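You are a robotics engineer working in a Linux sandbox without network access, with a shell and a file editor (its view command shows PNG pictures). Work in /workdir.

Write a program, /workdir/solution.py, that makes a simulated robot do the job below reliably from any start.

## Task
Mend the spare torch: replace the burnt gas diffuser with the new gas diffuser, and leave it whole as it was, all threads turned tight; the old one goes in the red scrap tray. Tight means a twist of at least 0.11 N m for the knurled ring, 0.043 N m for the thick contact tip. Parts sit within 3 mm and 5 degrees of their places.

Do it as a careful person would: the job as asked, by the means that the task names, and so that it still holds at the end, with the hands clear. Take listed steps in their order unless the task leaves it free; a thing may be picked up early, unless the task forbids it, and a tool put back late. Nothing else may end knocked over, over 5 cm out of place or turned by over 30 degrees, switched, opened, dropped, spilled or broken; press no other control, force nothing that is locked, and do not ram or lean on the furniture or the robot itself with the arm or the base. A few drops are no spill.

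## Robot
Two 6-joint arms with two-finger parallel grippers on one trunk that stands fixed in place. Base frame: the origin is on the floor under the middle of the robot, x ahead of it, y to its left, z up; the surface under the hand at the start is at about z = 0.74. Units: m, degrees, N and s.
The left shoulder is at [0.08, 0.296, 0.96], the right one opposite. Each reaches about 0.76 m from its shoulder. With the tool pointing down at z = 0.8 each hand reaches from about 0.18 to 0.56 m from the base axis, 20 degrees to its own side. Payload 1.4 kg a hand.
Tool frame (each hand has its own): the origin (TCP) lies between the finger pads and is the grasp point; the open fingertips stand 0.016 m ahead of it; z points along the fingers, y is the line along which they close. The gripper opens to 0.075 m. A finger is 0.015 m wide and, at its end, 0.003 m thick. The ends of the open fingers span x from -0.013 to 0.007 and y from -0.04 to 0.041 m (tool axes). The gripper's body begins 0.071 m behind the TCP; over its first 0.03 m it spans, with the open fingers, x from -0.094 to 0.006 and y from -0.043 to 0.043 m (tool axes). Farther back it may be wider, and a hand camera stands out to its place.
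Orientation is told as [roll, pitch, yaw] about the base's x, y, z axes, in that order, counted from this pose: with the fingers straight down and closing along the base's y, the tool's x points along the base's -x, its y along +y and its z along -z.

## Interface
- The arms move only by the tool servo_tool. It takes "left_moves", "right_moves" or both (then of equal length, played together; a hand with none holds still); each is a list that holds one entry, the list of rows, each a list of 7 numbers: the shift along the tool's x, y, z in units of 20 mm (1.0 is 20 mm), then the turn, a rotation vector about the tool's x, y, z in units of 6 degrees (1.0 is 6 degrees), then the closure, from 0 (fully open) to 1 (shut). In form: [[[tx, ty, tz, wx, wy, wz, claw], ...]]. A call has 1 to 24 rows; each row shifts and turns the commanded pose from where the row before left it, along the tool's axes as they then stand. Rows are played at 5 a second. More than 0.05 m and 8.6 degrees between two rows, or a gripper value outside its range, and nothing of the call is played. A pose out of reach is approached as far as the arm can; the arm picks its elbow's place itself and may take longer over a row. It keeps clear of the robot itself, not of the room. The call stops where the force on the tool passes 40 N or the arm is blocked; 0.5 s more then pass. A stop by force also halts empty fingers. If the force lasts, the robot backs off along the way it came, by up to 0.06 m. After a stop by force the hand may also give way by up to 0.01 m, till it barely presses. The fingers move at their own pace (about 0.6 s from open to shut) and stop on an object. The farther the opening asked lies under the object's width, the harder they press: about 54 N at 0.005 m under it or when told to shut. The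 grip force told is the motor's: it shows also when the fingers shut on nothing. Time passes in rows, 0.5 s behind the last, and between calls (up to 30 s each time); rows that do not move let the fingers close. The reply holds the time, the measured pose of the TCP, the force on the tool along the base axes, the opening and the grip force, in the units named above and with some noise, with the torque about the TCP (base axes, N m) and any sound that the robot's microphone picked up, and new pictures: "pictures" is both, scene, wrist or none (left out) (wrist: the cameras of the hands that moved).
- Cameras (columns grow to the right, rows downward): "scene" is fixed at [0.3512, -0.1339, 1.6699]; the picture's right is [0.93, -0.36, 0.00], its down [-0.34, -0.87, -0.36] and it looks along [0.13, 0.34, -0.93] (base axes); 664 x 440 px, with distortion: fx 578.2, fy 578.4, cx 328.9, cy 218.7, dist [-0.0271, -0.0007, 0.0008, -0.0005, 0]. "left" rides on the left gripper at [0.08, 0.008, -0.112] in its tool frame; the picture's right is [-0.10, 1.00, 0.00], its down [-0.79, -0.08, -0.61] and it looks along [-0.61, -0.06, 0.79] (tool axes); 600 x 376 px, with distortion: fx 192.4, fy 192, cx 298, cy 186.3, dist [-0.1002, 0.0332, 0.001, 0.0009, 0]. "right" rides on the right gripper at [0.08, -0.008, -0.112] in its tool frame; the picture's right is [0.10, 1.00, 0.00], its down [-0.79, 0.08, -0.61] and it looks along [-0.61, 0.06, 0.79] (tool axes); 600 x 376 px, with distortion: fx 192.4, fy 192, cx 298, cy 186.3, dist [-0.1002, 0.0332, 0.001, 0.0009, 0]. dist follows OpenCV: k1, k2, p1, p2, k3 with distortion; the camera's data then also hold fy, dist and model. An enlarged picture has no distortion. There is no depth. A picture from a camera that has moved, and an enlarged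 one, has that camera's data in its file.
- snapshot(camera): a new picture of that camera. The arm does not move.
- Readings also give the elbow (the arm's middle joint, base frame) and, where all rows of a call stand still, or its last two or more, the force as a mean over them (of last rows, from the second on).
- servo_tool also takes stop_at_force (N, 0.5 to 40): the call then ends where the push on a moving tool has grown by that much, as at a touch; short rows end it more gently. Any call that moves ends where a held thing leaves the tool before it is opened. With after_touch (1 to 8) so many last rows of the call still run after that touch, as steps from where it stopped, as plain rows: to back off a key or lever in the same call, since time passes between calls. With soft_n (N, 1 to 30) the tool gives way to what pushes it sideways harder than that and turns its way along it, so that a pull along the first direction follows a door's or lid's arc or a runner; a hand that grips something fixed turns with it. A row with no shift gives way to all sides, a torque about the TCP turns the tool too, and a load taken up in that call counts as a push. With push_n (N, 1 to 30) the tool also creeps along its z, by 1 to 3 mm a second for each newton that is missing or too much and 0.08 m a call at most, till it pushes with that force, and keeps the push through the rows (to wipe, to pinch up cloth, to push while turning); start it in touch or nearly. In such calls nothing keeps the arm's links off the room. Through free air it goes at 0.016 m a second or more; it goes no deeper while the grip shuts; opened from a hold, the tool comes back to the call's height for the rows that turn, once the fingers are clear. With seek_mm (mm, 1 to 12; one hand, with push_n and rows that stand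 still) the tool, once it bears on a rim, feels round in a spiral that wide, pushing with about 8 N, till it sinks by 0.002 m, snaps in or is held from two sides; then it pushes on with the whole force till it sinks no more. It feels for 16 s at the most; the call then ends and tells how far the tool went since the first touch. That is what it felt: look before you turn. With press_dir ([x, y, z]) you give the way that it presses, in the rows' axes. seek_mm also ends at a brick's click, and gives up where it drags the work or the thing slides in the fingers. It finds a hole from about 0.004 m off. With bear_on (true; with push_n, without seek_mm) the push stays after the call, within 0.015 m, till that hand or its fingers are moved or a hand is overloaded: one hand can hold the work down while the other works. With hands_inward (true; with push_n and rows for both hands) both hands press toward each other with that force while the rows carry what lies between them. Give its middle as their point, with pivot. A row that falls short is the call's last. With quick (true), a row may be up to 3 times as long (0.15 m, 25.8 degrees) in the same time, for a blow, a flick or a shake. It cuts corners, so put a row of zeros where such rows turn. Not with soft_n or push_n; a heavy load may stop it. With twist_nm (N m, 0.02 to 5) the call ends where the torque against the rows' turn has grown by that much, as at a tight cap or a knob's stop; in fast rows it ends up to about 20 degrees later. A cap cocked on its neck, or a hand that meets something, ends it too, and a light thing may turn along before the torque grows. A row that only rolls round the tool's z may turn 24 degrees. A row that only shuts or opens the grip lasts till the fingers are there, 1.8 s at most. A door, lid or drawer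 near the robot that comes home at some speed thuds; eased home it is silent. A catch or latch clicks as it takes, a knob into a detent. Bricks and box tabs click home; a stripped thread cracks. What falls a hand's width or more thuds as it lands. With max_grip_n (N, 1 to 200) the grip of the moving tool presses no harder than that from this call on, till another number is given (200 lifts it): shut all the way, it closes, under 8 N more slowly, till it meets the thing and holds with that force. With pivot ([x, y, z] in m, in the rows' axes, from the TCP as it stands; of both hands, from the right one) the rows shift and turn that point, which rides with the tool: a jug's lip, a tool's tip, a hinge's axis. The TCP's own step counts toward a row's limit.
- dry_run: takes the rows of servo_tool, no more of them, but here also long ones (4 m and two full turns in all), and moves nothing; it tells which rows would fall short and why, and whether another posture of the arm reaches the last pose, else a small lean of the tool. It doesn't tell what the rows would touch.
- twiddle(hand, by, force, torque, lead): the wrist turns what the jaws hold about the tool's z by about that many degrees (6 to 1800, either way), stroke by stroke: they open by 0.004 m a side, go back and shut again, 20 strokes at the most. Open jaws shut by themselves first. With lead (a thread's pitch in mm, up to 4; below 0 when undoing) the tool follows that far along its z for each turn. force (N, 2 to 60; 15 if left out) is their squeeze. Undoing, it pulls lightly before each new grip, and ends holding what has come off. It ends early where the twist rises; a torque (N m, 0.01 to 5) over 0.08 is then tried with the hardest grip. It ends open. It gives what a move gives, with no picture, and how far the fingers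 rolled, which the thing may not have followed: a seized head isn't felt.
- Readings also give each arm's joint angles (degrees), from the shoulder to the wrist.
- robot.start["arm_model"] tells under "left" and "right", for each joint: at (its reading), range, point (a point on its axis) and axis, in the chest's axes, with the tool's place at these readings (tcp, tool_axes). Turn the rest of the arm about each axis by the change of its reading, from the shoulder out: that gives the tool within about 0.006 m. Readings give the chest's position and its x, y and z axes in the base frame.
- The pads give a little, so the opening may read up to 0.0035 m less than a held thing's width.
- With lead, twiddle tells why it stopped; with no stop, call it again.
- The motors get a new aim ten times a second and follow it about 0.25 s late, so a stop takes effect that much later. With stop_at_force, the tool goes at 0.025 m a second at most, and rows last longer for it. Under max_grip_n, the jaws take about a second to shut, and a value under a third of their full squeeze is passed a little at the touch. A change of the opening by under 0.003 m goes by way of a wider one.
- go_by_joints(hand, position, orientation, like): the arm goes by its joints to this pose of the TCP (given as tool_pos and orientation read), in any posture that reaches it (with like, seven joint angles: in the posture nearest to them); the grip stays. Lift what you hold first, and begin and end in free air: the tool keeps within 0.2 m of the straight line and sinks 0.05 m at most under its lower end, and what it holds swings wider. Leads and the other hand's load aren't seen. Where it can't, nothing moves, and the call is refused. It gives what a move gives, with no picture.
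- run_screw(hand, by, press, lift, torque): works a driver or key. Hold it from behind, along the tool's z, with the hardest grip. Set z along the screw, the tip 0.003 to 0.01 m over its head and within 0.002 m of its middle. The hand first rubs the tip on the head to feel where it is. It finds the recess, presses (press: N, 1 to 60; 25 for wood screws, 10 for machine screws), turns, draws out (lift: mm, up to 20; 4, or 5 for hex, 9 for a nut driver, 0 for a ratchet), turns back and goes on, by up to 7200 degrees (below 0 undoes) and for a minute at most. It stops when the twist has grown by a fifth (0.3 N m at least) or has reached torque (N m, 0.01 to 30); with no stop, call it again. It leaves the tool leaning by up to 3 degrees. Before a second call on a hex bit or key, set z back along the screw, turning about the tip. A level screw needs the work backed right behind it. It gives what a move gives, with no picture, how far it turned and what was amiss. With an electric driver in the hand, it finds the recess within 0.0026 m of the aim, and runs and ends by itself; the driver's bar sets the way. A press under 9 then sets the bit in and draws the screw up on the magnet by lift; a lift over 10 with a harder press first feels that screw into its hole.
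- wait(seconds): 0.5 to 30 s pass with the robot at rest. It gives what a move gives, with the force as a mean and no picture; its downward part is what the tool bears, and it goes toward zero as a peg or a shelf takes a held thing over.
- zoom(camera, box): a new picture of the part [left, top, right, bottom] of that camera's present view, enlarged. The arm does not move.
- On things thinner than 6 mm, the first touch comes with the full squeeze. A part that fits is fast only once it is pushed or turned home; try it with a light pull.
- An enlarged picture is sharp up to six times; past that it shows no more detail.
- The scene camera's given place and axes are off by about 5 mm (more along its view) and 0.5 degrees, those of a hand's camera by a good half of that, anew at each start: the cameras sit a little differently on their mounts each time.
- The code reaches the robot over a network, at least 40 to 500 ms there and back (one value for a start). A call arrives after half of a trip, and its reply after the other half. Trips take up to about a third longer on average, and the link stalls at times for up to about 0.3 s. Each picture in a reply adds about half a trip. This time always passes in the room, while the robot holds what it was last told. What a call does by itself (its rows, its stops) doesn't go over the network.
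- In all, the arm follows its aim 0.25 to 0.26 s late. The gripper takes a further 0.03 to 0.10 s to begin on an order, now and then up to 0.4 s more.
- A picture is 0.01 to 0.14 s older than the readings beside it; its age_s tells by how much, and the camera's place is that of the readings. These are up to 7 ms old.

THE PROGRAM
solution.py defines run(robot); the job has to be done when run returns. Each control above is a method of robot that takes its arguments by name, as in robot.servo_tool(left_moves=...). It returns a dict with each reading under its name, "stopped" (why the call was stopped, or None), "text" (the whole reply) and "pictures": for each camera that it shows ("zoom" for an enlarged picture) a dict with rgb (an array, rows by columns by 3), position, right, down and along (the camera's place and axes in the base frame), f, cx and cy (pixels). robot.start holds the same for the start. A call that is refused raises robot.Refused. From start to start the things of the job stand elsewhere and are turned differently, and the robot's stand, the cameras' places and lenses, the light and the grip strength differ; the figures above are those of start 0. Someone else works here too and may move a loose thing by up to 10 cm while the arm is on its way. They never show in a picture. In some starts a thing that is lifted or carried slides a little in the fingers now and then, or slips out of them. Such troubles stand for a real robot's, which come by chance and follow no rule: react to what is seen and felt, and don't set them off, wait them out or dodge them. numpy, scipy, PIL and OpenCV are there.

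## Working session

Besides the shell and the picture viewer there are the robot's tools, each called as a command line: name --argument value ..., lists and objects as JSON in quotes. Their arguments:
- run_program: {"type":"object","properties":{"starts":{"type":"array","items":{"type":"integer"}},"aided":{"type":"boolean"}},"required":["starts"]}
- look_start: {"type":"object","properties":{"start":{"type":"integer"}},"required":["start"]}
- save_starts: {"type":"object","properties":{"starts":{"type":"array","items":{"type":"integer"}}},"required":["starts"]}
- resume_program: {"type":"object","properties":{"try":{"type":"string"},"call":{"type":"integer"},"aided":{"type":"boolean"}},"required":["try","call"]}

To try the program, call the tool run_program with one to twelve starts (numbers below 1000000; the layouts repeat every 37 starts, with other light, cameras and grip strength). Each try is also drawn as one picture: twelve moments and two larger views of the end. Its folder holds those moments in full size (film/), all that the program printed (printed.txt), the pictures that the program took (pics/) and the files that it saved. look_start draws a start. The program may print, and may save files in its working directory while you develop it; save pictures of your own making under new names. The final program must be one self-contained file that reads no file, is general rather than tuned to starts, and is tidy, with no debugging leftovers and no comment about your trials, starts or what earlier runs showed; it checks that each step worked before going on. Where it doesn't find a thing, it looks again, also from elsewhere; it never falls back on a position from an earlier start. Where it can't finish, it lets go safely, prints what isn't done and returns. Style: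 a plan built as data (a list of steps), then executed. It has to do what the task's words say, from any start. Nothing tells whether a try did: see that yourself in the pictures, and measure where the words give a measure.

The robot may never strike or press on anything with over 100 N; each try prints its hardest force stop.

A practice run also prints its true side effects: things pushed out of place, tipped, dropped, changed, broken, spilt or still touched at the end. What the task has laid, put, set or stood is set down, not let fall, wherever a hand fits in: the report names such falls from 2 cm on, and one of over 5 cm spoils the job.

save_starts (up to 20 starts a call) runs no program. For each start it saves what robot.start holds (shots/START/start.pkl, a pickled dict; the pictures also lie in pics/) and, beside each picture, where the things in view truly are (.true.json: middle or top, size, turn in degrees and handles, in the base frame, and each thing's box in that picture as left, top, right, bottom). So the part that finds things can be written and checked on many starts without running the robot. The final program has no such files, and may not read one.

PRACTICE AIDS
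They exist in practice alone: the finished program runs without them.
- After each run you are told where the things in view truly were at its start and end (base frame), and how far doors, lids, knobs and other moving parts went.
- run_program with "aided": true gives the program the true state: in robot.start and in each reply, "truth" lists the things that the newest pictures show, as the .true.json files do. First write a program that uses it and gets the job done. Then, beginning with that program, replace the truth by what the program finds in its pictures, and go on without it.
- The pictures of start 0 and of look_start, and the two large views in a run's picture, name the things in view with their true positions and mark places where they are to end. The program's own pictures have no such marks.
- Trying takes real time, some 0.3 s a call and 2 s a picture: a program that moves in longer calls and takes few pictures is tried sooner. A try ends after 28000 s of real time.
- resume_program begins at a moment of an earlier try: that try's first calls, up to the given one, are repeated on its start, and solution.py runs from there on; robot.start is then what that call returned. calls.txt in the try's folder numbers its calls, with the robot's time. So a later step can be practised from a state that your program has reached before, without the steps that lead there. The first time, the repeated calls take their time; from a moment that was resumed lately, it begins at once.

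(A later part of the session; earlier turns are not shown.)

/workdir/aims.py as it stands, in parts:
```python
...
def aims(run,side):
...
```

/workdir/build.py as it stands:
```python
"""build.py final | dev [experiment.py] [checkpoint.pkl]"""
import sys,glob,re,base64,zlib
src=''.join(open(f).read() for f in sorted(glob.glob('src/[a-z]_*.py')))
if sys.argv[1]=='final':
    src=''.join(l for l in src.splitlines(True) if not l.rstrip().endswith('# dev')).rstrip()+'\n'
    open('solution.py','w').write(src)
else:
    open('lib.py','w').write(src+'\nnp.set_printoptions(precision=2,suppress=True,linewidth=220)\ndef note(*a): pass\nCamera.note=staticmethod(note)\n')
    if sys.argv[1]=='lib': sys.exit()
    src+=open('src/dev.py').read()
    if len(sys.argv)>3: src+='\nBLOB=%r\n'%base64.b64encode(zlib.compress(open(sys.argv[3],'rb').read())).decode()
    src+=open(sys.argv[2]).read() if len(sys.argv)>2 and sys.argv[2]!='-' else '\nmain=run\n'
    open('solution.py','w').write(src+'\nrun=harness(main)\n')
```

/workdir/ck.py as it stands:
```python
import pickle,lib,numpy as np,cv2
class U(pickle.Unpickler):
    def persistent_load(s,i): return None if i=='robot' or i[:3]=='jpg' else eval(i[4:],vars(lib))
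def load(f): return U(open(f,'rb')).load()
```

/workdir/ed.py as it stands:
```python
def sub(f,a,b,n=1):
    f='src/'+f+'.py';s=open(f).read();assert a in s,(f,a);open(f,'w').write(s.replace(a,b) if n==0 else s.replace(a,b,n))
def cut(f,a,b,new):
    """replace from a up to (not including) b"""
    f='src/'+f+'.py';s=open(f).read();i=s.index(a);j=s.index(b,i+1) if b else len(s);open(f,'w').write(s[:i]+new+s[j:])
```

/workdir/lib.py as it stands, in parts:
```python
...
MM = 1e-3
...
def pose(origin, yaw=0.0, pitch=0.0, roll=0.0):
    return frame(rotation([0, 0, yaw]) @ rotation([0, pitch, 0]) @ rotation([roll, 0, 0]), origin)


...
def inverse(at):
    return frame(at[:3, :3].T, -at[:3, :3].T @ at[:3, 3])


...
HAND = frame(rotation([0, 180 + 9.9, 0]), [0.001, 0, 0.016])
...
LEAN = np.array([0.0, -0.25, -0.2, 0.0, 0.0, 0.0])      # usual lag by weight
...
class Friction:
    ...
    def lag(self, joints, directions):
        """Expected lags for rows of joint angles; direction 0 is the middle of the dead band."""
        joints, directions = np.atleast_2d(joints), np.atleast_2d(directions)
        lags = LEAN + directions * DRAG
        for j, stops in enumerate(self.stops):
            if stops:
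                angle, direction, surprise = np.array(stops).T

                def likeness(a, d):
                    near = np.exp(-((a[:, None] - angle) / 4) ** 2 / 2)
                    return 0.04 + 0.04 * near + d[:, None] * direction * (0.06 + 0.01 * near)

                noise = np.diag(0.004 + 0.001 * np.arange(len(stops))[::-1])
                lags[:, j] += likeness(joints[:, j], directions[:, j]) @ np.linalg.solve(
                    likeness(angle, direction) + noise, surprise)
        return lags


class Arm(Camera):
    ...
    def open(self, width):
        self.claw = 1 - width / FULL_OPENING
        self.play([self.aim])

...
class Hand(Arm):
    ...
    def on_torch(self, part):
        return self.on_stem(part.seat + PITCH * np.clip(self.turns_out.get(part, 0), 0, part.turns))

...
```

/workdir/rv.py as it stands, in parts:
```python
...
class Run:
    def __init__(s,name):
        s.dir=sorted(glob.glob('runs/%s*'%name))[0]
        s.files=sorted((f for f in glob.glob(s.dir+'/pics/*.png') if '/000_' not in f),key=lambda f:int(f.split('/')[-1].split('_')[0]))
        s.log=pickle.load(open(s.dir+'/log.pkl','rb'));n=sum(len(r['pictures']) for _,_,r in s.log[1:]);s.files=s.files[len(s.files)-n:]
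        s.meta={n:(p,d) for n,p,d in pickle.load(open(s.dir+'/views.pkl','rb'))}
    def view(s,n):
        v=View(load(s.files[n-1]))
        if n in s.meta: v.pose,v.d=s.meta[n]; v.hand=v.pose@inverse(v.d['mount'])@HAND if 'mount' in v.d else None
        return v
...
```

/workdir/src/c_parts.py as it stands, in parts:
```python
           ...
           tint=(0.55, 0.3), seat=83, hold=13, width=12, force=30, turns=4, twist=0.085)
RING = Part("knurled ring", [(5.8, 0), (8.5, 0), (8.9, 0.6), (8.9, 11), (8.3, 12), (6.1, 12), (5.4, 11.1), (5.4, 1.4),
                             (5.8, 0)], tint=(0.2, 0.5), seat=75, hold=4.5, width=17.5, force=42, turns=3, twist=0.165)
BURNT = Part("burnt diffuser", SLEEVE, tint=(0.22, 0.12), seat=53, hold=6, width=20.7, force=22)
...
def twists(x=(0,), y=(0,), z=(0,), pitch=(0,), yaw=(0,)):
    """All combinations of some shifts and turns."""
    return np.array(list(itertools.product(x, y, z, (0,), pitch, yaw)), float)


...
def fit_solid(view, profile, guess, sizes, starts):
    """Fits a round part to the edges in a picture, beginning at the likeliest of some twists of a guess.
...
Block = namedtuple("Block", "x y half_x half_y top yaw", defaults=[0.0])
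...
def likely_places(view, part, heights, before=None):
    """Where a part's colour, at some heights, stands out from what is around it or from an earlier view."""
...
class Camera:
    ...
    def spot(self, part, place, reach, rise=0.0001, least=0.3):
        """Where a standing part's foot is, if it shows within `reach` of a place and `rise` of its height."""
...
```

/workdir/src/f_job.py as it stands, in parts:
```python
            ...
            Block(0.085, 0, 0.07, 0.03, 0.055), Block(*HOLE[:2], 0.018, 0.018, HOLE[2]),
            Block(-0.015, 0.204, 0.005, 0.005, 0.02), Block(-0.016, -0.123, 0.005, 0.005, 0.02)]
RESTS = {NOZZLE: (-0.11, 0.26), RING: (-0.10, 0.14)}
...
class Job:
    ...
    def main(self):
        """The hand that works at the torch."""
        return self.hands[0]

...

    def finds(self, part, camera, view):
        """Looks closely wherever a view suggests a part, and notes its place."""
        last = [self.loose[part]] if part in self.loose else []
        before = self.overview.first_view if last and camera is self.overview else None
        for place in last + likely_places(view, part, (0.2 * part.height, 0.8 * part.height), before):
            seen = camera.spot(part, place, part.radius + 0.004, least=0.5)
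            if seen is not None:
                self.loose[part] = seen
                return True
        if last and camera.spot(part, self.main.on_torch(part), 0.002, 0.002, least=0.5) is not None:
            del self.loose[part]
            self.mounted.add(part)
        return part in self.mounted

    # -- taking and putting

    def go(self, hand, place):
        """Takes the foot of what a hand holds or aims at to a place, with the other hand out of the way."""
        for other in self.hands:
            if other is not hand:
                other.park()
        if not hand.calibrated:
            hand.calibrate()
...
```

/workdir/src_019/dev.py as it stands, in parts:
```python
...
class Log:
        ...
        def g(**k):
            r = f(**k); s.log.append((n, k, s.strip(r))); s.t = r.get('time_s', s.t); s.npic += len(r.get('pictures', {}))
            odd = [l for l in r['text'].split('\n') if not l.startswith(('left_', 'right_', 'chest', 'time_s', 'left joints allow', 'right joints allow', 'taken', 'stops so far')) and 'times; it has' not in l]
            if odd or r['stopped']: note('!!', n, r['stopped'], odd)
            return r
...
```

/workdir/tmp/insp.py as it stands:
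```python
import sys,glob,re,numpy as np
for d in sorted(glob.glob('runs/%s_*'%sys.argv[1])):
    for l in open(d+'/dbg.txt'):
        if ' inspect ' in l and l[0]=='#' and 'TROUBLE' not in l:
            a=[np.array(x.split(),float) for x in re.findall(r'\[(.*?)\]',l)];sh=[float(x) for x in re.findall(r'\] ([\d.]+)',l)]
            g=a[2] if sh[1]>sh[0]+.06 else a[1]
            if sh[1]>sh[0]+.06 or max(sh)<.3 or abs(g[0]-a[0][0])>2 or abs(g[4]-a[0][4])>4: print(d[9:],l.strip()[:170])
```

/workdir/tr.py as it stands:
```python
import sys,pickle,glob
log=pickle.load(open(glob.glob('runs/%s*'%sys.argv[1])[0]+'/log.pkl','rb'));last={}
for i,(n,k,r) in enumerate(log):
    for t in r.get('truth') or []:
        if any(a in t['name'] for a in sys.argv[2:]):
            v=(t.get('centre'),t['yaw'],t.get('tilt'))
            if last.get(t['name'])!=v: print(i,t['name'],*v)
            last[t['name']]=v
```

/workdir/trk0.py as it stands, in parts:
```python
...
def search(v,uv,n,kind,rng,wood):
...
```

```bash
cd /workdir && sed -i "s|s.dir=sorted(glob.glob('runs/%s\*'%name))\[0\]|s.dir=sorted(glob.glob('runs/%s*'%name),key=len)[0]|" rv.py && cat > tmp/i4.py <<'E'
import sys,re,time;sys.path.insert(0,'.')
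from rv import *
part=eval(sys.argv[1]);D=[]
for k in (1,2,3,4,5,7,8,10,11):
    R=Run('019_start%d'%k)
    for l in open(R.dir+'/dbg.txt'):
        m=re.search(r'p(\d+) \S+ inspect %s \['%part.name,l)
        if not m: continue
        v=R.view(int(m[1]));v.pose=inverse(HAND)@v.d['mount']
        a=[np.array(x.split(),float) for x in re.findall(r'\[(.*?)\]',l)][1]
        D.append((v,pose(a[:3]*MM,*a[3:])));break
def score(prof):
    return np.array([fit_solid(v,prof,g,[.003,.0005,.0001,1,4,.01],twists())[0] for v,g in D])
def free(prof):
    r=[fit_solid(v,prof,g,[.01,.0005,.02,1,4,.01],twists()) for v,g in D]
    return np.mean([x[0] for x in r]),np.array([(x[1][2,3]-g[2,3])*1e3 for x,(v,g) in zip(r,D)])
for s in (1,1.008,1.012,1.016,1.02):
    p=part.profile*[s,1];print(s,score(p).mean().round(3),*free(p))
E
python3 tmp/i4.py RING; python3 tmp/i4.py BURNT;  python3 tmp/i4.py TIP
```

```text
1 0.651 0.7883149443636683 [1.8  2.31 1.11 1.95 1.9  1.9  1.42 1.78 1.06]
1.008 0.721 0.7849610829864433 [1.16 1.73 0.48 1.31 1.28 1.3  0.79 1.18 0.48]
1.012 0.754 0.7908391608391608 [0.86 1.43 0.24 1.01 1.03 1.05 0.53 0.86 0.26]
1.016 0.773 0.7865098674632931 [0.61 1.23 0.02 0.76 0.74 0.81 0.28 0.65 0.03]
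1.02 0.787 0.7877809790333368 [ 0.27  0.9  -0.33  0.45  0.44  0.51 -0.08  0.31 -0.28]
1 0.565 0.5635601144552551 [ 0.05  0.26 -0.02 -0.17  0.23  0.04  0.12  0.33  0.43]
1.008 0.56 0.5678725683080621 [-0.32 -0.25 -0.43 -0.68 -0.15 -0.4  -0.3  -0.08  0.04]
1.012 0.545 0.5562042901838873 [-0.49 -0.52 -0.66 -0.97 -0.33 -0.65 -0.52 -0.28 -0.15]
1.016 0.522 0.5406022075516828 [-0.75 -0.75 -0.89 -1.24 -0.55 -0.89 -0.78 -0.53 -0.32]
1.02 0.487 0.5315496313317847 [-0.92 -1.03 -1.12 -1.52 -0.74 -1.13 -1.1  -0.82 -0.48]
1 0.712 0.7053571428571428 [-0.86 -0.53  0.86 -0.2   0.89 -0.12  0.    0.   -0.71]
1.008 0.687 0.7132936507936508 [-1.41 -1.15  0.39 -0.8   0.35 -0.41 -0.49 -0.65 -1.23]
1.012 0.683 0.6966966966966966 [-1.57 -1.42  0.09 -1.1  -0.04 -0.5  -0.72 -1.08 -1.57]
1.016 0.665 0.6971484759095379 [-1.97 -1.8  -0.32 -1.13 -0.34 -0.86 -0.91 -1.35 -1.63]
1.02 0.645 0.6922320550639135 [-2.19 -2.05 -0.44 -1.47 -0.24 -0.82 -1.01 -1.79 -1.89]
```

```bash
cd /workdir && python3 - <<'E'
from ed import *
sub('c_parts','''[(5.8, 0), (8.5, 0), (8.9, 0.6), (8.9, 11), (8.3, 12), (6.1, 12), (5.4, 11.1), (5.4, 1.4),
                             (5.8, 0)]''','''[(5.9, 0), (8.7, 0), (9.1, 0.6), (9.1, 11), (8.5, 12), (6.2, 12), (5.5, 11.1), (5.5, 1.4),
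                             (5.9, 0)]''')
cut('f_job','    def finds','    # -- taking','''    def finds(self, part, camera, view):
        """Looks closely where a part was last and wherever a view suggests it, and notes its place."""
        last = [self.loose[part]] if part in self.loose else []
        seat = self.main.on_torch(part)
        if last and np.hypot(*(last[0] - seat)[:2]) < 0.03 and camera.spot(part, seat, 0.002, 0.002, 0.6) is not None:
            del self.loose[part]
            self.mounted.add(part)
            return True
        before = self.overview.first_view if last and camera is self.overview else None
        for place in last + likely_places(view, part, (0.2 * part.height, 0.8 * part.height), before):
            seen = camera.spot(part, place, part.radius + 0.004, least=0.5)
            if seen is not None:
                self.loose[part] = seen
                return True
        return False

''')
sub('f_job','''Block(-0.016, -0.123, 0.005, 0.005, 0.02)]''','''Block(-0.016, -0.123, 0.005, 0.005, 0.02),
            Block(0.37, 0, 0.1, 0.25, 0.3)]''')
E
python3 build.py dev
```

```text
(no output)
```

run_program --starts '[0,6,13,14,15,16,17,18,19,9,12,40]' --aided true

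```text
start 0: the program ran to its end; ended at 871 s after 578 calls; force stops 0; side effects: none; picture: runs/020_start0/film.png
truly, at the start (base frame, m): new gas diffuser middle [0.417, 0.049, 0.761], turned 120.0 degrees; thick contact tip middle [0.452, 0.2, 0.852], turned -90.0 degrees; copper nozzle middle [0.452, 0.2, 0.831], turned -90.0 degrees; scrap top [0.52, 0.057, 0.754], turned 3.0 degrees; spare torch neck middle [0.505, 0.2, 0.795], turned -90.0 degrees; torch parts board middle [0.52, 0.2, 0.751], turned -90.0 degrees; red scrap tray middle [0.52, 0.057, 0.762], turned 3.0 degrees
truly, at the end (base frame, m): new gas diffuser middle [0.452, 0.2, 0.814], turned -169.0 degrees; thick contact tip middle [0.452, 0.2, 0.852], turned -33.0 degrees; copper nozzle middle [0.451, 0.2, 0.831], turned -87.0 degrees; burnt gas diffuser middle [0.551, 0.031, 0.764], turned -127.0 degrees; scrap top [0.52, 0.057, 0.754], turned 3.0 degrees
The torch is mended.

start 6: the program ran to its end; ended at 956 s after 635 calls; force stops 0; side effects: none; picture: runs/020_start6/film.png
truly, at the start (base frame, m): new gas diffuser middle [0.365, -0.046, 0.751], turned -126.0 degrees; thick contact tip middle [0.452, 0.1, 0.852], turned -90.0 degrees; copper nozzle middle [0.452, 0.1, 0.831], turned -90.0 degrees; scrap top [0.511, -0.076, 0.754], turned 76.0 degrees; spare torch neck middle [0.505, 0.1, 0.795], turned -90.0 degrees; torch parts board middle [0.52, 0.1, 0.751], turned -90.0 degrees; red scrap tray middle [0.511, -0.076, 0.762], turned 76.0 degrees
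truly, at the end (base frame, m): new gas diffuser middle [0.451, 0.1, 0.814], turned -104.0 degrees; thick contact tip middle [0.452, 0.1, 0.852], turned -33.0 degrees; copper nozzle middle [0.452, 0.1, 0.831], turned -90.0 degrees; burnt gas diffuser middle [0.512, -0.079, 0.765], turned -103.0 degrees; scrap top [0.511, -0.076, 0.754], turned 76.0 degrees
The torch is mended.

start 13: the program ran to its end; ended at 914 s after 599 calls; force stops 0; side effects: none; picture: runs/020_start13/film.png
truly, at the start (base frame, m): new gas diffuser middle [0.497, -0.1, 0.761], turned -148.0 degrees; thick contact tip middle [0.452, 0.1, 0.852], turned -90.0 degrees; copper nozzle middle [0.452, 0.1, 0.831], turned -90.0 degrees; scrap top [0.416, -0.121, 0.754], turned -80.0 degrees; red scrap tray middle [0.416, -0.121, 0.762], turned -80.0 degrees; spare torch neck middle [0.505, 0.1, 0.795], turned -90.0 degrees; torch parts board middle [0.52, 0.1, 0.751], turned -90.0 degrees
truly, at the end (base frame, m): new gas diffuser middle [0.452, 0.1, 0.814], turned -144.0 degrees; thick contact tip middle [0.451, 0.1, 0.852], turned -32.0 degrees; copper nozzle middle [0.452, 0.1, 0.831], turned -89.0 degrees; burnt gas diffuser middle [0.412, -0.121, 0.765], turned -113.0 degrees; scrap top [0.416, -0.121, 0.754], turned -80.0 degrees
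The torch is mended.

start 14: the program ran to its end; ended at 980 s after 607 calls; force stops 0; side effects: none; picture: runs/020_start14/film.png
truly, at the start (base frame, m): new gas diffuser middle [0.376, 0.049, 0.751], turned 22.0 degrees; thick contact tip middle [0.452, 0.1, 0.852], turned -90.0 degrees; copper nozzle middle [0.452, 0.1, 0.831], turned -90.0 degrees; scrap top [0.386, -0.062, 0.752], turned 133.0 degrees; red scrap tray middle [0.385, -0.062, 0.761], turned 133.0 degrees; spare torch neck middle [0.504, 0.1, 0.795], turned -90.0 degrees; torch parts board middle [0.52, 0.1, 0.751], turned -90.0 degrees
truly, at the end (base frame, m): new gas diffuser middle [0.452, 0.1, 0.814], turned -17.0 degrees; thick contact tip middle [0.451, 0.1, 0.852], turned -33.0 degrees; copper nozzle middle [0.451, 0.1, 0.831], turned -90.0 degrees; burnt gas diffuser middle [0.383, -0.058, 0.763], turned -114.0 degrees; scrap top [0.384, -0.062, 0.752], turned 133.0 degrees
The torch is mended.

start 15: the program ran to its end; ended at 888 s after 602 calls; force stops 0; side effects: none; picture: runs/020_start15/film.png
truly, at the start (base frame, m): new gas diffuser middle [0.418, 0.226, 0.751], turned -128.0 degrees; thick contact tip middle [0.502, 0.2, 0.852], turned -90.0 degrees; copper nozzle middle [0.502, 0.2, 0.831], turned -90.0 degrees; scrap top [0.51, -0.035, 0.754], turned -90.0 degrees; spare torch neck middle [0.555, 0.2, 0.795], turned -90.0 degrees; red scrap tray middle [0.51, -0.035, 0.762], turned -90.0 degrees; torch parts board middle [0.57, 0.2, 0.751], turned -90.0 degrees
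truly, at the end (base frame, m): new gas diffuser middle [0.502, 0.199, 0.814], turned -129.0 degrees; thick contact tip middle [0.502, 0.2, 0.852], turned -22.0 degrees; copper nozzle middle [0.501, 0.2, 0.831], turned -90.0 degrees; burnt gas diffuser middle [0.511, -0.04, 0.765], turned -112.0 degrees; scrap top [0.51, -0.035, 0.754], turned -90.0 degrees
The torch is mended.

start 16: the program ran to its end; ended at 1013 s after 669 calls; force stops 0; side effects: none; picture: runs/020_start16/film.png
truly, at the start (base frame, m): new gas diffuser middle [0.502, 0.045, 0.761], turned 158.0 degrees; thick contact tip middle [0.452, 0.15, 0.852], turned -90.0 degrees; copper nozzle middle [0.452, 0.15, 0.831], turned -90.0 degrees; scrap top [0.382, -0.059, 0.752], turned -3.0 degrees; red scrap tray middle [0.381, -0.059, 0.76], turned -3.0 degrees; spare torch neck middle [0.505, 0.15, 0.795], turned -90.0 degrees; torch parts board middle [0.52, 0.15, 0.751], turned -90.0 degrees
truly, at the end (base frame, m): thick contact tip middle [0.451, 0.15, 0.852], turned -28.0 degrees; copper nozzle middle [0.451, 0.15, 0.831], turned -99.0 degrees; burnt gas diffuser middle [0.376, -0.056, 0.762], turned -116.0 degrees; scrap top [0.38, -0.059, 0.751], turned -2.0 degrees
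Could not press the nozzle on yet: the nozzle does not sit on its seat.
The torch is mended.

start 17: the program ran to its end; ended at 1076 s after 665 calls; force stops 0; side effects: none; picture: runs/020_start17/film.png
truly, at the start (base frame, m): new gas diffuser middle [0.42, 0.173, 0.751], turned -28.0 degrees; thick contact tip middle [0.502, 0.2, 0.852], turned -90.0 degrees; copper nozzle middle [0.502, 0.2, 0.831], turned -90.0 degrees; scrap top [0.523, -0.009, 0.754], turned -20.0 degrees; red scrap tray middle [0.523, -0.009, 0.762], turned -20.0 degrees; spare torch neck middle [0.555, 0.2, 0.795], turned -90.0 degrees; torch parts board middle [0.57, 0.2, 0.751], turned -90.0 degrees
truly, at the end (base frame, m): new gas diffuser middle [0.502, 0.2, 0.814], turned -23.0 degrees; thick contact tip middle [0.502, 0.2, 0.852], turned -34.0 degrees; copper nozzle middle [0.5, 0.2, 0.831], turned -87.0 degrees; burnt gas diffuser middle [0.521, -0.009, 0.765], turned -111.0 degrees; scrap top [0.523, -0.009, 0.754], turned -20.0 degrees
The torch is mended.

start 18: the program ran to its end; ended at 1274 s after 979 calls; force stops 0; side effects: none; picture: runs/020_start18/film.png
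truly, at the start (base frame, m): new gas diffuser middle [0.347, 0.042, 0.751], turned 158.0 degrees; thick contact tip middle [0.452, 0.1, 0.852], turned -90.0 degrees; copper nozzle middle [0.452, 0.1, 0.831], turned -90.0 degrees; scrap top [0.463, -0.091, 0.754], turned -111.0 degrees; spare torch neck middle [0.504, 0.1, 0.795], turned -90.0 degrees; red scrap tray middle [0.463, -0.091, 0.762], turned -111.0 degrees; torch parts board middle [0.52, 0.1, 0.751], turned -90.0 degrees
truly, at the end (base frame, m): new gas diffuser middle [0.451, 0.1, 0.814], turned 174.0 degrees; knurled ring middle [0.451, 0.1, 0.831], turned -85.0 degrees; thick contact tip middle [0.451, 0.1, 0.852], turned -33.0 degrees; copper nozzle middle [0.281, 0.438, 0.755], turned -147.0 degrees; burnt gas diffuser middle [0.461, -0.087, 0.765], turned -108.0 degrees; scrap top [0.463, -0.091, 0.754], turned -111.0 degrees
Could not press the nozzle on yet: a move ended early (stopped in row 9 (left hand): the held thing left the tool; the commanded pose is now the measured one).
Could not press the nozzle on yet: the nozzle is nowhere to be seen.
Could not press the nozzle on yet: the nozzle is nowhere to be seen.
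Could not press the nozzle on yet: the nozzle is nowhere to be seen.
Could not press the nozzle on yet: the nozzle is not in the fingers.
Could not press the nozzle on yet: the nozzle is nowhere to be seen.
Not done: press the nozzle on; see that the burnt diffuser is still in the tray; take the hands clear.

start 19: the program ran to its end; ended at 984 s after 602 calls; force stops 0; side effects: none; picture: runs/020_start19/film.png
truly, at the start (base frame, m): new gas diffuser middle [0.344, -0.063, 0.751], turned 140.0 degrees; thick contact tip middle [0.452, 0.1, 0.852], turned -90.0 degrees; copper nozzle middle [0.452, 0.1, 0.831], turned -90.0 degrees; scrap top [0.46, -0.135, 0.754], turned -90.0 degrees; red scrap tray middle [0.46, -0.135, 0.762], turned -90.0 degrees; spare torch neck middle [0.505, 0.1, 0.795], turned -90.0 degrees; torch parts board middle [0.52, 0.1, 0.751], turned -90.0 degrees
truly, at the end (base frame, m): new gas diffuser middle [0.452, 0.1, 0.814], turned 165.0 degrees; thick contact tip middle [0.452, 0.1, 0.852], turned -33.0 degrees; copper nozzle middle [0.452, 0.1, 0.831], turned -91.0 degrees; burnt gas diffuser middle [0.462, -0.14, 0.765], turned -111.0 degrees; scrap top [0.46, -0.135, 0.754], turned -90.0 degrees
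The torch is mended.

start 9: the program ran to its end; ended at 1121 s after 665 calls; force stops 0; side effects: none; picture: runs/020_start9/film.png
truly, at the start (base frame, m): new gas diffuser middle [0.443, 0.05, 0.761], turned 141.0 degrees; thick contact tip middle [0.452, 0.15, 0.852], turned -90.0 degrees; copper nozzle middle [0.452, 0.15, 0.831], turned -90.0 degrees; scrap top [0.401, -0.06, 0.754], turned -153.0 degrees; red scrap tray middle [0.401, -0.06, 0.762], turned -153.0 degrees; spare torch neck middle [0.505, 0.15, 0.795], turned -90.0 degrees; torch parts board middle [0.52, 0.15, 0.751], turned -90.0 degrees
truly, at the end (base frame, m): new gas diffuser middle [0.451, 0.15, 0.814], turned 62.0 degrees; thick contact tip middle [0.452, 0.15, 0.852], turned -29.0 degrees; copper nozzle middle [0.451, 0.15, 0.831], turned -96.0 degrees; burnt gas diffuser middle [0.4, -0.062, 0.765], turned -116.0 degrees; scrap top [0.401, -0.06, 0.754], turned -153.0 degrees
Could not press the nozzle on yet: the nozzle does not sit on its seat.
The torch is mended.

start 12: the program ran to its end; ended at 942 s after 611 calls; force stops 0; side effects: none; picture: runs/020_start12/film.png
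truly, at the start (base frame, m): new gas diffuser middle [0.493, -0.019, 0.761], turned 60.0 degrees; thick contact tip middle [0.452, 0.1, 0.852], turned -90.0 degrees; copper nozzle middle [0.452, 0.1, 0.831], turned -90.0 degrees; scrap top [0.379, -0.104, 0.752], turned 122.0 degrees; red scrap tray middle [0.378, -0.104, 0.76], turned 122.0 degrees; spare torch neck middle [0.505, 0.1, 0.795], turned -90.0 degrees; torch parts board middle [0.52, 0.1, 0.751], turned -90.0 degrees
truly, at the end (base frame, m): thick contact tip middle [0.452, 0.1, 0.852], turned -30.0 degrees; copper nozzle middle [0.451, 0.1, 0.831], turned -91.0 degrees; burnt gas diffuser middle [0.379, -0.105, 0.763], turned -115.0 degrees; scrap top [0.378, -0.104, 0.751], turned 122.0 degrees
The torch is mended.

start 40: the program ran to its end; ended at 893 s after 601 calls; force stops 0; side effects: none; picture: runs/020_start40/film.png
truly, at the start (base frame, m): new gas diffuser middle [0.497, -0.098, 0.761], turned 84.0 degrees; copper nozzle middle [0.452, 0.1, 0.831], turned -90.0 degrees; scrap top [0.412, -0.122, 0.754], turned -5.0 degrees; red scrap tray middle [0.412, -0.122, 0.762], turned -5.0 degrees; spare torch neck middle [0.505, 0.1, 0.795], turned -90.0 degrees; torch parts board middle [0.52, 0.1, 0.751], turned -90.0 degrees
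truly, at the end (base frame, m): new gas diffuser middle [0.452, 0.1, 0.814], turned 70.0 degrees; copper nozzle middle [0.451, 0.1, 0.831], turned -91.0 degrees; burnt gas diffuser middle [0.418, -0.139, 0.765], turned -115.0 degrees; scrap top [0.412, -0.122, 0.754], turned -5.0 degrees
The torch is mended.
```

```bash
cd /workdir; awk '/STEP 6/,/STEP 7/' runs/020_start0/dbg.txt | grep -v "spot scene\|settle" | cut -c1-170 | tail -11; python3 tr.py 020_start0 burnt | tail -6; for s in 9 16; do awk '/STEP 12/,/STEP 13/' runs/020_start$s/dbg.txt | grep -B6 -A3 TROUBLE | cut -c1-170; python3 tr.py 020_start$s nozzle | tail -22 | awk '{printf "%s %s%s%s %s; ",$1,$4,$5,$6,$8}'; echo; done
```

```text
#209 p65 348s locate [79 13] [-0.66 0.09 -0.01 0.09 0.09 -0.02 0.1 0.02 0.05] [-0.38 0.24 -0.03]
#210 p66 348s inspect burnt diffuser [1.6 0.1 -7.5 -0. -0.6 0.2] [1.6 0.1 -7.5 -0. -0.6 0.1] 0.583 [1.5 0.1 -7.3 -0. -0.7 0.1] 0.578
#210 p66 348s tray [71.36 -146.97 56. 46. 28. 4.09]
#211 p66 353s slid [65.87 -146.46 5. ] [67.7 -148.1 15.6 -25.2 -0. -0.3] foot [69.23 -148.75 8.1 ] [-5.4 2.8 0.2] 0.04 19.9 19.8
#212 p66 354s slid [65.87 -146.46 1.48] [69.2 -148.2 11.1 -25.1 -0.4 -0.2] foot [70.78 -148.83 3.69] [2. -0.9 2.4] -0.01 19.9 20
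#213 p66 357s slid [65.87 -146.46 -5.15] [69.7 -148.6 11. -25.1 -0.5 -0.2] foot [71.3 -149.3 3.56] [1.3 -0.9 2.2] -0.01 19.9 19.5
#217 p67 361s locate [74 13] [-0.65 -0.19 -0.06 -0.01 0.11 -0.07 0.04 0. 0.02] [-0.28 0.25 0.02]
#220 p68 367s plate [4.5 3.7 0. ] [0.15 -0.06 0.1 ] [220 118]
#220 p68 367s tray [66.02 -146.53 56. 46. 28. 2.54] True
#220 p68 367s CHECKPOINT s7 call 221
#220 p68 367s STEP 7 slide the new diffuser on
211 burnt gas diffuser [0.521, 0.05, 0.77] -104.0 0
212 burnt gas diffuser [0.521, 0.05, 0.765] -104.0 1
213 burnt gas diffuser [0.522, 0.049, 0.765] -104.0 1
214 burnt gas diffuser [0.534, 0.043, 0.778] -104.0 3
215 burnt gas diffuser [0.551, 0.03, 0.764] -127.0 90
383 burnt gas diffuser [0.551, 0.031, 0.764] -127.0 90
#584 p144 981s slid [-0.79 0.98 27. ] [-0.7 0. 72.3 -22.1 -8.6 0. ] foot [0.07 -0.44 42.74] [-2.1 0.9 9.3] 0 28.2 36.9
#585 p144 984s slid [-0.79 0.98 20. ] [0.6 0.3 70.9 -22. -8.9 0. ] foot [1.5 -0.25 41.34] [-3. 0.6 12. ] 0.02 27.9 36.7
#586 p144 986s !! servo_tool None ['heard: snap']
#586 p144 986s slid [-0.79 0.98 13. ] [0.9 0.6 67.5 -22. -9. 0. ] foot [1.83 0.05 37.88] [-3.7 1.5 15.5] -0.01 27.9 36.5
#590 p145 992s locate [123 70] [0.2 0.17 0.18 0.05 -0.09 -0.02 0.03 -0.03 -0.03] [-0.79 0.98 -0.09]
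#591 p146 992s spot left nozzle [-0.77 0.95 38. ] [-1.04 1.03 41.16] 0.599 [75.72 46.5 33.49]
#591 p146 992s TROUBLE Traceback (most recent call last): File "solution.py", line 1510, in does step.action(self, step.part) ~~~~~~~~~~~^^^^^^^^^^^^^^^^^ File "solution.
#594 p147 997s plate [4.5 3.7 0. ] [0.01 -0.1 -0.15] [206 96]
#594 p147 997s tray [-52.78 -209.41 56. 46. 28. 27.9 ] True
#594 p147 997s fetch left nozzle 10.4 [0. 8. 0.]
628 [0.449,0.151,0.906] 1; 630 [0.449,0.151,0.885] 1; 632 [0.45,0.15,0.882] 1; 633 [0.451,0.15,0.883] 1; 635 [0.45,0.15,0.875] 0; 636 [0.45,0.151,0.875] 0; 638 [0.449,0.151,0.871] 1; 639 [0.449,0.15,0.872] 1; 640 [0.45,0.15,0.872] 1; 641 [0.45,0.15,0.873] 1; 643 [0.45,0.15,0.863] 0; 645 [0.449,0.15,0.853] 1; 646 [0.449,0.151,0.853] 1; 647 [0.45,0.151,0.85] 1; 648 [0.45,0.151,0.851] 1; 649 [0.45,0.151,0.852] 0; 650 [0.451,0.149,0.849] 0; 651 [0.451,0.15,0.849] 0; 653 [0.452,0.15,0.842] 0; 655 [0.451,0.151,0.836] 2; 656 [0.451,0.15,0.835] 1; 657 [0.451,0.15,0.831] 1; 
#597 p145 909s slid [-1.03 0.99 34. ] [-0.7 1.2 74.4 -25.5 -8.2 0. ] foot [-0.91 1.22 42.74] [-0.6 0.2 7.6] 0.01 28.2 36.3
#598 p145 911s slid [-1.03 0.99 27. ] [-0.1 -0.8 72.3 -25.7 -8.7 0.1] foot [-0.11 -0.94 40.69] [-1.8 -0.1 11.2] 0.02 28.2 35.4
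#599 p145 913s !! servo_tool None ['heard: snap']
#599 p145 913s slid [-1.03 0.99 20. ] [0.5 -0.4 68. -25.6 -9.1 0.1] foot [0.75 -0.6 36.36] [-3.4 0.6 12.8] -0.02 28.2 35.9
#603 p146 918s locate [119 70] [-0.09 0.01 -0.24 -0.01 0.06 0.02 0.09 0. -0.01] [-1.03 0.99 -0.2 ]
#604 p147 918s spot left nozzle [-0.94 1. 38. ] [-1.78 1.33 41.24] 0.622 [74.32 46.69 35.25]
#604 p147 918s TROUBLE Traceback (most recent call last): File "solution.py", line 1510, in does step.action(self, step.part) ~~~~~~~~~~~^^^^^^^^^^^^^^^^^ File "solution.
#607 p148 923s plate [4.5 3.7 0. ] [-0.28 0.57 -0.22] [208 114]
#607 p148 923s tray [-71.04 -206.64 46. 56. 28. 86.63] True
#607 p148 923s fetch left nozzle 10.4 [0. 8. 0.]
626 [0.445,0.153,0.929] 1; 628 [0.45,0.15,0.93] 0; 631 [0.451,0.15,0.917] 0; 633 [0.449,0.151,0.907] 2; 635 [0.45,0.15,0.884] 0; 637 [0.448,0.151,0.882] 1; 638 [0.453,0.148,0.885] 1; 640 [0.451,0.149,0.872] 1; 643 [0.452,0.15,0.868] 0; 644 [0.452,0.15,0.869] 0; 645 [0.453,0.149,0.875] 1; 646 [0.453,0.149,0.872] 0; 648 [0.451,0.15,0.861] 1; 650 [0.452,0.149,0.851] 0; 652 [0.45,0.15,0.847] 1; 653 [0.453,0.149,0.848] 0; 654 [0.451,0.15,0.85] 0; 655 [0.452,0.15,0.851] 0; 657 [0.451,0.15,0.842] 1; 659 [0.451,0.15,0.836] 1; 660 [0.451,0.15,0.835] 1; 661 [0.451,0.15,0.831] 1; 
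```

```bash
cd /workdir && for d in runs/020_*; do awk '/STEP 12/,/STEP 13/' $d/dbg.txt | grep "spot.*nozzle.* 38" | tail -1| cut -c1-120; done; python3 tmp/insp.py 020
```

```text
#575 p144 866s spot left nozzle [-0.8 0.76 38. ] [-0.87 1.42 37.83] 0.746 [85.05 55.19 42.33]
#608 p155 937s spot left nozzle [-1.13 1.07 38. ] [-1.18 1.5 37.97] 0.618 [84.15 53.59 40.54]
#596 p147 909s spot left nozzle [-0.76 0.94 38. ] [-0.77 1.35 38.31] 0.595 [67.51 41.72 30.38]
#604 p151 974s spot left nozzle [-1.11 0.95 38. ] [-1.4 1.52 38.96] 0.538 [86.96 52.27 39.36]
#599 p148 884s spot left nozzle [-0.92 0.39 38. ] [-0.81 0.57 37.15] 0.709 [83.06 51.64 38.28]
#666 p170 1009s spot left nozzle [-0.88 1. 38. ] [-0.61 0.84 37.52] 0.707 [74.79 47.77 35.91]
#662 p164 1071s spot left nozzle [-1.13 0.98 38. ] [-2.02 1.79 37.99] 0.646 [71.94 44.82 33.7 ]
#968 p421 1261s spot right nozzle [-61.5 38. -10. ] [-51.46 56.33 -10. ] 0.193 [184.19 150.82 98.76]
#599 p146 979s spot left nozzle [-0.6 1.01 38. ] [-0.83 1.44 39.57] 0.573 [77.63 49.88 37.66]
#598 p146 888s spot left nozzle [-1.08 0.56 38. ] [-1.07 0.58 37.91] 0.628 [81.5 51.72 38.4 ]
#632 p150 952s spot left nozzle [-0.74 0.38 38. ] [-0.8 1.13 39.12] 0.632 [88.44 56.24 40.74]
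#662 p170 1115s spot left nozzle [-0.82 1.58 38. ] [-0.49 1.87 37.03] 0.709 [87.29 55. 41.61]
start12 #198 p61 343s inspect knurled ring [-0. -0. -4.5 0. -0. 0. ] [1.8 -0.1 -4.5 -0. -1.4 0.1] 0.646 [0.2 0.1 -2.9 -0. -0.9 0.1] 0.742
start13 #217 p67 360s inspect burnt diffuser [-0.4 0. -6.6 -0. 9.3 -0.2] [-0.4 0. -6.6 0. 9.2 0.1] 0.566 [-0.3 0. -6.8 0.1 9.3 0.4] 0.626
start13 #257 p77 434s inspect new diffuser [-0. 0.7 -5.3 -0. 17.7 -0.1] [-0.3 0. -5.3 -0.1 18.8 -0.3] 0.644 [-0.4 -0. -5.1 -0.2 16.9 -0.6] 0.736
start13 #419 p112 659s inspect contact tip [0.3 -0. -12.1 0. -0. -0.2] [0.2 -0.1 -12.1 -0. 0.1 -0.5] 0.571 [1.2 -0.3 -13.4 -0. 0.9 -0.5] 0.652
start15 #123 p35 209s inspect contact tip [-0. -0. -13. 0. -0. 0.] [-0.6 0.1 -13. 0. 1. 0.1] 0.688 [0.5 0.1 -14.8 0. 2.8 0.1] 0.795
start15 #425 p113 644s inspect contact tip [0.5 -0.1 -12.7 -0. 1.6 -0.3] [0.8 0. -12.7 -0. 1.2 -0.1] 0.732 [1.6 -0.1 -13.8 -0. 2. -0.1] 0.804
start16 #625 p155 949s inspect nozzle [-4.2 -0.4 -29.5 -0. 7.9 -0.1] [-1.8 -0. -29.5 0. 5.5 0.1] 0.866 [-1.4 -0. -30.1 0. 6. 0.1] 0.832
start17 #37 p15 60s inspect nozzle [-2.5 -0.7 -28.9 -0. 7.6 -0.2] [0. 0.2 -28.9 0. 4.5 0.4] 0.764 [0.4 0.2 -29.8 0. 5.3 0.4] 0.741
start17 #129 p37 234s inspect contact tip [-0. -0. -13. 0. -0. 0.] [-0.4 0. -13. -0. 1.1 -0. ] 0.679 [0.7 -0.2 -14.7 -0. 2.6 -0.1] 0.786
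start17 #292 p87 514s inspect new diffuser [0.2 -0.2 -6.3 -0. 7.9 -0.2] [-0.2 -0. -6.3 -0.1 10.4 -0.3] 0.621 [-1.2 0. -4.9 -0. 9.6 -0.3] 0.778
start19 #256 p77 459s inspect new diffuser [0.3 -0.3 -6.2 0. -0.5 -0.3] [0.6 0. -6.2 -0. 0.5 0.5] 0.668 [0.9 -0. -6.6 0. 0.9 0.1] 0.743
start6 #450 p116 700s inspect contact tip [0.6 -0.1 -12.4 -0. 0.3 -0.2] [0.5 0.1 -12.4 0. 0.5 0.1] 0.679 [-0.2 0.2 -11.6 0. 0.1 0.1] 0.741
start9 #182 p54 338s inspect knurled ring [-0. -0. -4.5 0. -0. 0. ] [-0.1 0.1 -4.5 0. -1.5 -0. ] 0.711 [1.1 0.1 -5.8 -0. -1.4 0.2] 0.802
```

```bash
cd /workdir && python3 - <<'E'
import pickle,numpy as np
np.set_printoptions(precision=2,suppress=True,linewidth=200)
L=pickle.load(open('runs/020_start0/log.pkl','rb'))
for k in range(211,217):
    n,a,r=L[k]; print(k,n,r['left_tool_pos'],r['left_joint angles'],r['left_contact_force'],r['left_gripper_width'], len(a['left_moves'][0]), np.array(a['left_moves'][0]).sum(0)[:6])
L=pickle.load(open('runs/019_start11/log.pkl','rb'))
for k in range(242,245):
    n,a,r=L[k]; print(k,n,r['left_tool_pos'],r['left_joint angles'],r['left_contact_force'],r['left_gripper_width'], len(a['left_moves'][0]), np.array(a['left_moves'][0]).sum(0)[:6])
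import ck
job,_=ck.load('runs/020_start0/ck_s7.pkl')
h=job.hands[0]
for j in (1,2,3): print(j,np.array(h.friction.stops[j])[-8:].T)
E
python3 tr.py 020_start9 nozzle | awk '$1>580 && $1<600' | tr '\n' ';';python3 tr.py 020_start16 nozzle | awk '$1>595 && $1<610' | tr '\n' ';'; python3 rv.py 020_start9 2 .7 146 170
```

```text
211 servo_tool [0.519, 0.0465, 0.7828] [29.0, 69.9, 0.0, 39.3, 59.3, 90.8, 1.8] [-4.9, 2.9, 0.4] 0.0199 15 [-0.19  0.38  1.66 -0.19 -0.17 -0.29]
212 servo_tool [0.5204, 0.0463, 0.7791] [29.0, 69.9, 0.0, 40.0, 58.1, 90.9, 1.8] [1.7, -1.4, 1.2] 0.0199 6 [-0.08  0.   -0.32  0.   -0.11 -0.  ]
213 servo_tool [0.5209, 0.0459, 0.7788] [29.0, 70.0, 0.0, 40.1, 57.9, 90.9, 1.8] [2.2, -1.6, 3.1] 0.0199 7 [ 0.03 -0.01  0.31  0.   -0.03 -0.  ]
214 servo_tool [0.5312, 0.0399, 0.7915] [29.0, 69.8, 0.0, 37.6, 57.8, 90.9, 1.8] [-5.0, 2.4, -0.2] 0.0199 1 [-0.25  0.01 -0.52  0.02 -0.07  0.  ]
215 servo_tool [0.5315, 0.0392, 0.7924] [29.1, 69.8, 0.0, 37.5, 57.9, 90.9, 1.8] [1.0, -1.2, 0.7] 0.0385 1 [0. 0. 0. 0. 0. 0.]
216 servo_tool [0.5226, 0.0446, 0.8046] [29.0, 69.4, 0.0, 35.2, 62.9, 90.9, 1.8] [0.8, 0.0, -0.8] 0.0385 7 [-0.42  0.02 -1.95 -0.02 -0.06 -0.  ]
242 servo_tool [0.4264, -0.1211, 0.7952] [49.5, 67.0, 0.0, 43.1, 49.0, 91.9, 0.5] [2.5, -3.1, -0.7] 0.0193 7 [-0.03 -0.09 -0.97  0.16  0.17  0.  ]
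243 servo_tool [0.4303, -0.1251, 0.8008] [49.5, 67.1, 0.0, 41.8, 49.1, 91.9, 0.5] [-0.6, 1.5, -0.9] 0.0193 1 [-0.89 -0.01 -0.24  0.01 -0.58 -0.02]
244 servo_tool [0.4302, -0.1251, 0.8009] [49.5, 67.1, 0.0, 41.8, 49.0, 91.9, 0.6] [1.5, -1.0, -0.1] 0.0392 1 [0. 0. 0. 0. 0. 0.]
1 [[33.31 22.95 21.88  8.78 31.59 34.89 64.44 52.79]
 [ 1.    1.   -1.   -1.    1.    1.    1.   -1.  ]
 [ 0.05 -0.36  0.01  0.39  0.09  0.03  1.11 -0.66]]
2 [[127.29 128.16 118.54  88.67  93.6   41.23  35.24  37.82]
 [  1.    -1.    -1.     1.     1.     1.    -1.    -1.  ]
 [  0.25  -0.14  -0.27   0.26   0.21  -1.5   -0.16   0.49]]
3 [[20.28 19.14 41.89 48.55 40.4  61.95 62.82 66.79]
 [-1.    1.    1.   -1.   -1.   -1.    1.    1.  ]
 [-0.33  0.29  0.08 -0.09 -0.11  0.84  0.46 -0.24]]
581 copper nozzle [0.452, 0.15, 0.842] -92.0 1;582 copper nozzle [0.452, 0.15, 0.841] -92.0 1;583 copper nozzle [0.451, 0.15, 0.837] -92.0 1;584 copper nozzle [0.452, 0.15, 0.836] -93.0 1;585 copper nozzle [0.453, 0.149, 0.835] -94.0 2;586 copper nozzle [0.453, 0.149, 0.832] -94.0 3;588 copper nozzle [0.453, 0.149, 0.832] -94.0 2;597 copper nozzle [0.451, 0.15, 0.836] -94.0 0;598 copper nozzle [0.452, 0.149, 0.835] -95.0 1;599 copper nozzle [0.453, 0.149, 0.831] -95.0 2;
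```

View /workdir/tmp/m.png

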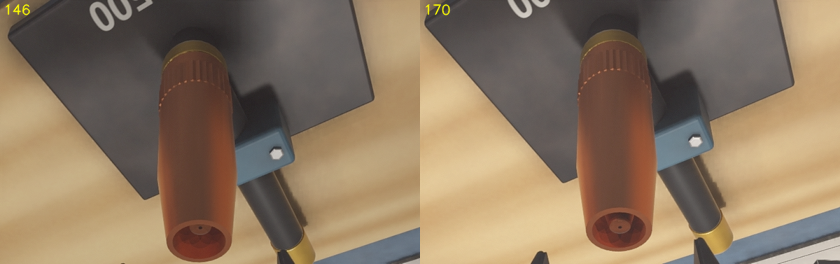

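```bash
cd /workdir && cat aims.py | head -30
```

```text
"""reconstruct joint aims of a run: aims(run, side) -> {call: (aim rows, joints before, joints after)}"""
import pickle,glob
from lib import *
def aims(run,side):
    L=pickle.load(open(glob.glob('runs/%s*'%run)[0]+'/log.pkl','rb'))
    ch=Chain(L[0][2],side);aim=ch.home;at=ch.forward(aim)[0];out={};q=ch.home
    for i,(n,k,r) in enumerate(L):
        if side+'_joint angles' not in r: continue
        q1=np.array(r[side+'_joint angles'])[JOINTS]
        if n=='go_by_joints' and k['hand']==side:
            ro,p,y=k['orientation'];at=pose(k['position'],y,p,ro)@np.diag([-1.,1,-1,1]);aim=ch.joints_for(at,q1)
        elif n=='servo_tool' and side+'_moves' in k:
            A=[aim]
            for row in k[side+'_moves'][0]:
                at=at@frame(rotation(np.array(row[3:6])*6),np.array(row[:3])*.02);aim=ch.joints_for(at,aim);A.append(aim)
            out[i]=(np.array(A),q,q1)
        q=q1
    return out
```

```bash
cd /workdir && python3 - <<'E'
from aims import *
for run,ks in (('020_start0',range(207,217)),('019_start11',range(238,246))):
    A=aims(run,'left')
    for k in ks:
        if k in A: a,q0,q1=A[k];print(k,'aim',a[-1][1:4],'q',q1[1:4],'lag',(a[-1]-q1)[1:4],'elbow aims',a[-8:,2])
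E
```

```text
208 aim [66.91 40.29 61.69] q [64.6 41.2 61.9] lag [ 2.31 -0.91 -0.21] elbow aims [37.45 38.92 39.83 40.25 40.3  40.29 40.29 40.29]
211 aim [71.42 38.59 57.91] q [69.9 39.3 59.3] lag [ 1.52 -0.71 -1.39] elbow aims [39.75 39.   38.86 38.71 38.63 38.59 38.59 38.59]
212 aim [69.85 40.24 57.18] q [69.9 40.  58.1] lag [-0.05  0.24 -0.92] elbow aims [38.59 39.12 39.78 40.12 40.24 40.24 40.24]
213 aim [70.23 40.94 55.92] q [70.  40.1 57.9] lag [ 0.23  0.84 -1.98] elbow aims [40.24 39.61 40.13 40.62 40.86 40.94 40.94 40.94]
214 aim [70.09 38.66 57.94] q [69.8 37.6 57.8] lag [0.29 1.06 0.14] elbow aims [40.94 38.66]
215 aim [70.09 38.66 57.94] q [69.8 37.5 57.9] lag [0.29 1.16 0.04] elbow aims [38.66 38.66]
216 aim [67.86 34.08 64.38] q [69.4 35.2 62.9] lag [-1.54 -1.12  1.48] elbow aims [38.66 35.38 34.88 34.41 34.17 34.08 34.08 34.08]
238 aim [66.52 41.44 53.02] q [65.1 42.3 53.7] lag [ 1.42 -0.86 -0.68] elbow aims [39.46 40.61 41.28 41.51 41.48 41.44 41.44 41.44]
241 aim [68.82 43.95 47.01] q [67.1 42.9 48.7] lag [ 1.72  1.05 -1.69] elbow aims [43.09 43.36 43.61 43.82 43.92 43.95 43.95 43.95]
242 aim [66.95 43.31 50.54] q [67.  43.1 49. ] lag [-0.05  0.21  1.54] elbow aims [43.95 42.36 42.73 43.08 43.25 43.31 43.31 43.31]
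243 aim [66.92 41.61 48.81] q [67.1 41.8 49.1] lag [-0.18 -0.19 -0.29] elbow aims [43.31 41.61]
244 aim [66.92 41.61 48.81] q [67.1 41.8 49. ] lag [-0.18 -0.19 -0.19] elbow aims [41.61 41.61]
245 aim [65.11 36.17 56.04] q [67.2 37.7 54.4] lag [-2.09 -1.53  1.64] elbow aims [41.61 38.92 37.88 36.88 36.36 36.17 36.17 36.17]
```

```bash
cd /workdir && python3 - <<'E'
from ed import *
sub('d_arm','''        return lags

''','''        return np.where(directions, lags, lags.clip(LEAN - 0.4, LEAN + 0.4))

''')
E
awk '/STEP 12/,0' runs/020_start18/dbg.txt | grep -v "settle\|locate" | cut -c1-150 | head -16; python3 tr.py 020_start18 nozzle | tail -8; python3 - <<'E'
import pickle
L=pickle.load(open('/workdir/runs/020_start18/log.pkl','rb'));print(L[0][2]['arm_model']['left']['range'],L[0][2]['arm_model']['right']['range'])
E
grep " plate " runs/020_start18/dbg.txt | cut -c1-30 | head -4
```

```text
#541 p128 851s STEP 12 press the nozzle on
#541 p128 851s fetch left nozzle 10.7 [0. 8. 0.]
#547 p130 861s spot left nozzle [-110.06 259.88 -9.97] [-110.12 259.75 -9.98] 0.833 [67.52 40.98 30.85]
#551 p132 867s approached 1.15 [-110.12 259.75 -9.98] [-109.6 259.4 19.3 12.6 -7.9 -0.1] foot [-109.7 259.36 -10.66] [-1.2 -0. 1.3] 0 46.3 0.1
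#554 p133 870s grasped [-109.8 259.6 19.7 12.5 -7.8 0. ] foot [-110.12 259.75 -9.98] [0.3 0.1 -0.2] 0 28.5 34.7
#555 p133 873s slid [-110.06 259.88 8.03] [-112.4 258. 37.2 12.3 -7.3 -0. ] foot [-113.02 258.07 7.58] [-0.4 0.2 -3.7] 0.01 28.5 35.2
#557 p135 873s inspect nozzle [-4.3 0.2 -29.3 -0. 7.8 -0. ] [-4.7 0. -29.3 0. 8.3 0.1] 0.853 [-4.6 0. -29.6 0. 8.6 0.1] 0.859
#558 p135 876s !! servo_tool stopped in row 9 (left hand): the held thing left the tool; the commanded pose is now the measured one ['stopped in row 9
#559 p135 877s TROUBLE ^^^ File "solution.py", line 776, in follow self.play([*aims, *[aims[-1]] * hold]) ~~~~~~~~~^^^^^^^^^^^^^^^^^^^^^^^^^^^^^ File 
#565 p136 884s plate [4.5 -0.3 0. ] [-0.13 -0.38 -0.28] [215 115]
#566 p137 884s spot scene nozzle [-110.85 258.95 -10. ] [-91.9 276.36 -10. ] 0.407 [125.62 71.17 47.56]
#567 p138 884s spot scene nozzle [1.5 -179.5 0. ] [-12.13 -168.23 -0. ] 0.26 [161.66 65.51 60.25]
#568 p139 884s spot scene nozzle [-85.5 273.5 -10. ] [-91.34 276.43 -10. ] 0.423 [126.34 69.73 45.95]
#569 p140 884s spot scene nozzle [7.5 -4. 11.8] [-1.2 -0.16 11.8 ] 0.449 [119.52 102.84 75.39]
#574 p142 893s spot left nozzle [-110.85 258.95 -10. ] [-110.85 258.95 -10. ] 0 [121.09 75. 68.99]
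#575 p143 893s spot left nozzle [27. -70. 0.] [27.35 -68.39 0. ] 0.252 [160.09 100.95 59.46]
37 copper nozzle [0.336, 0.359, 0.8] -53.0 1
38 copper nozzle [0.337, 0.359, 0.796] -53.0 0
41 copper nozzle [0.342, 0.359, 0.784] -53.0 0
42 copper nozzle [0.342, 0.359, 0.783] -53.0 0
555 copper nozzle [0.339, 0.358, 0.8] -53.0 1
557 copper nozzle [0.34, 0.358, 0.8] -53.0 1
558 copper nozzle [0.391, 0.375, 0.762] -81.0 78
887 copper nozzle [0.281, 0.438, 0.755] -147.0 90
[[-148.0, 173.0], [-88.0, 118.0], [0.0, 0.0], [2.0, 175.0], [-88.0, 88.0], [2.0, 178.0], [-118.0, 118.0]] [[-148.0, 173.0], [-88.0, 118.0], [0.0, 0.0], [2.0, 175.0], [-88.0, 88.0], [2.0, 178.0], [-118.0, 118.0]]
#5 p3 4s plate [4.5 -0.3 0. ] 
#233 p72 404s plate [4.5 -0.3 
#565 p136 884s plate [4.5 -0.3
#657 p201 974s plate [4.5 -0.3
```

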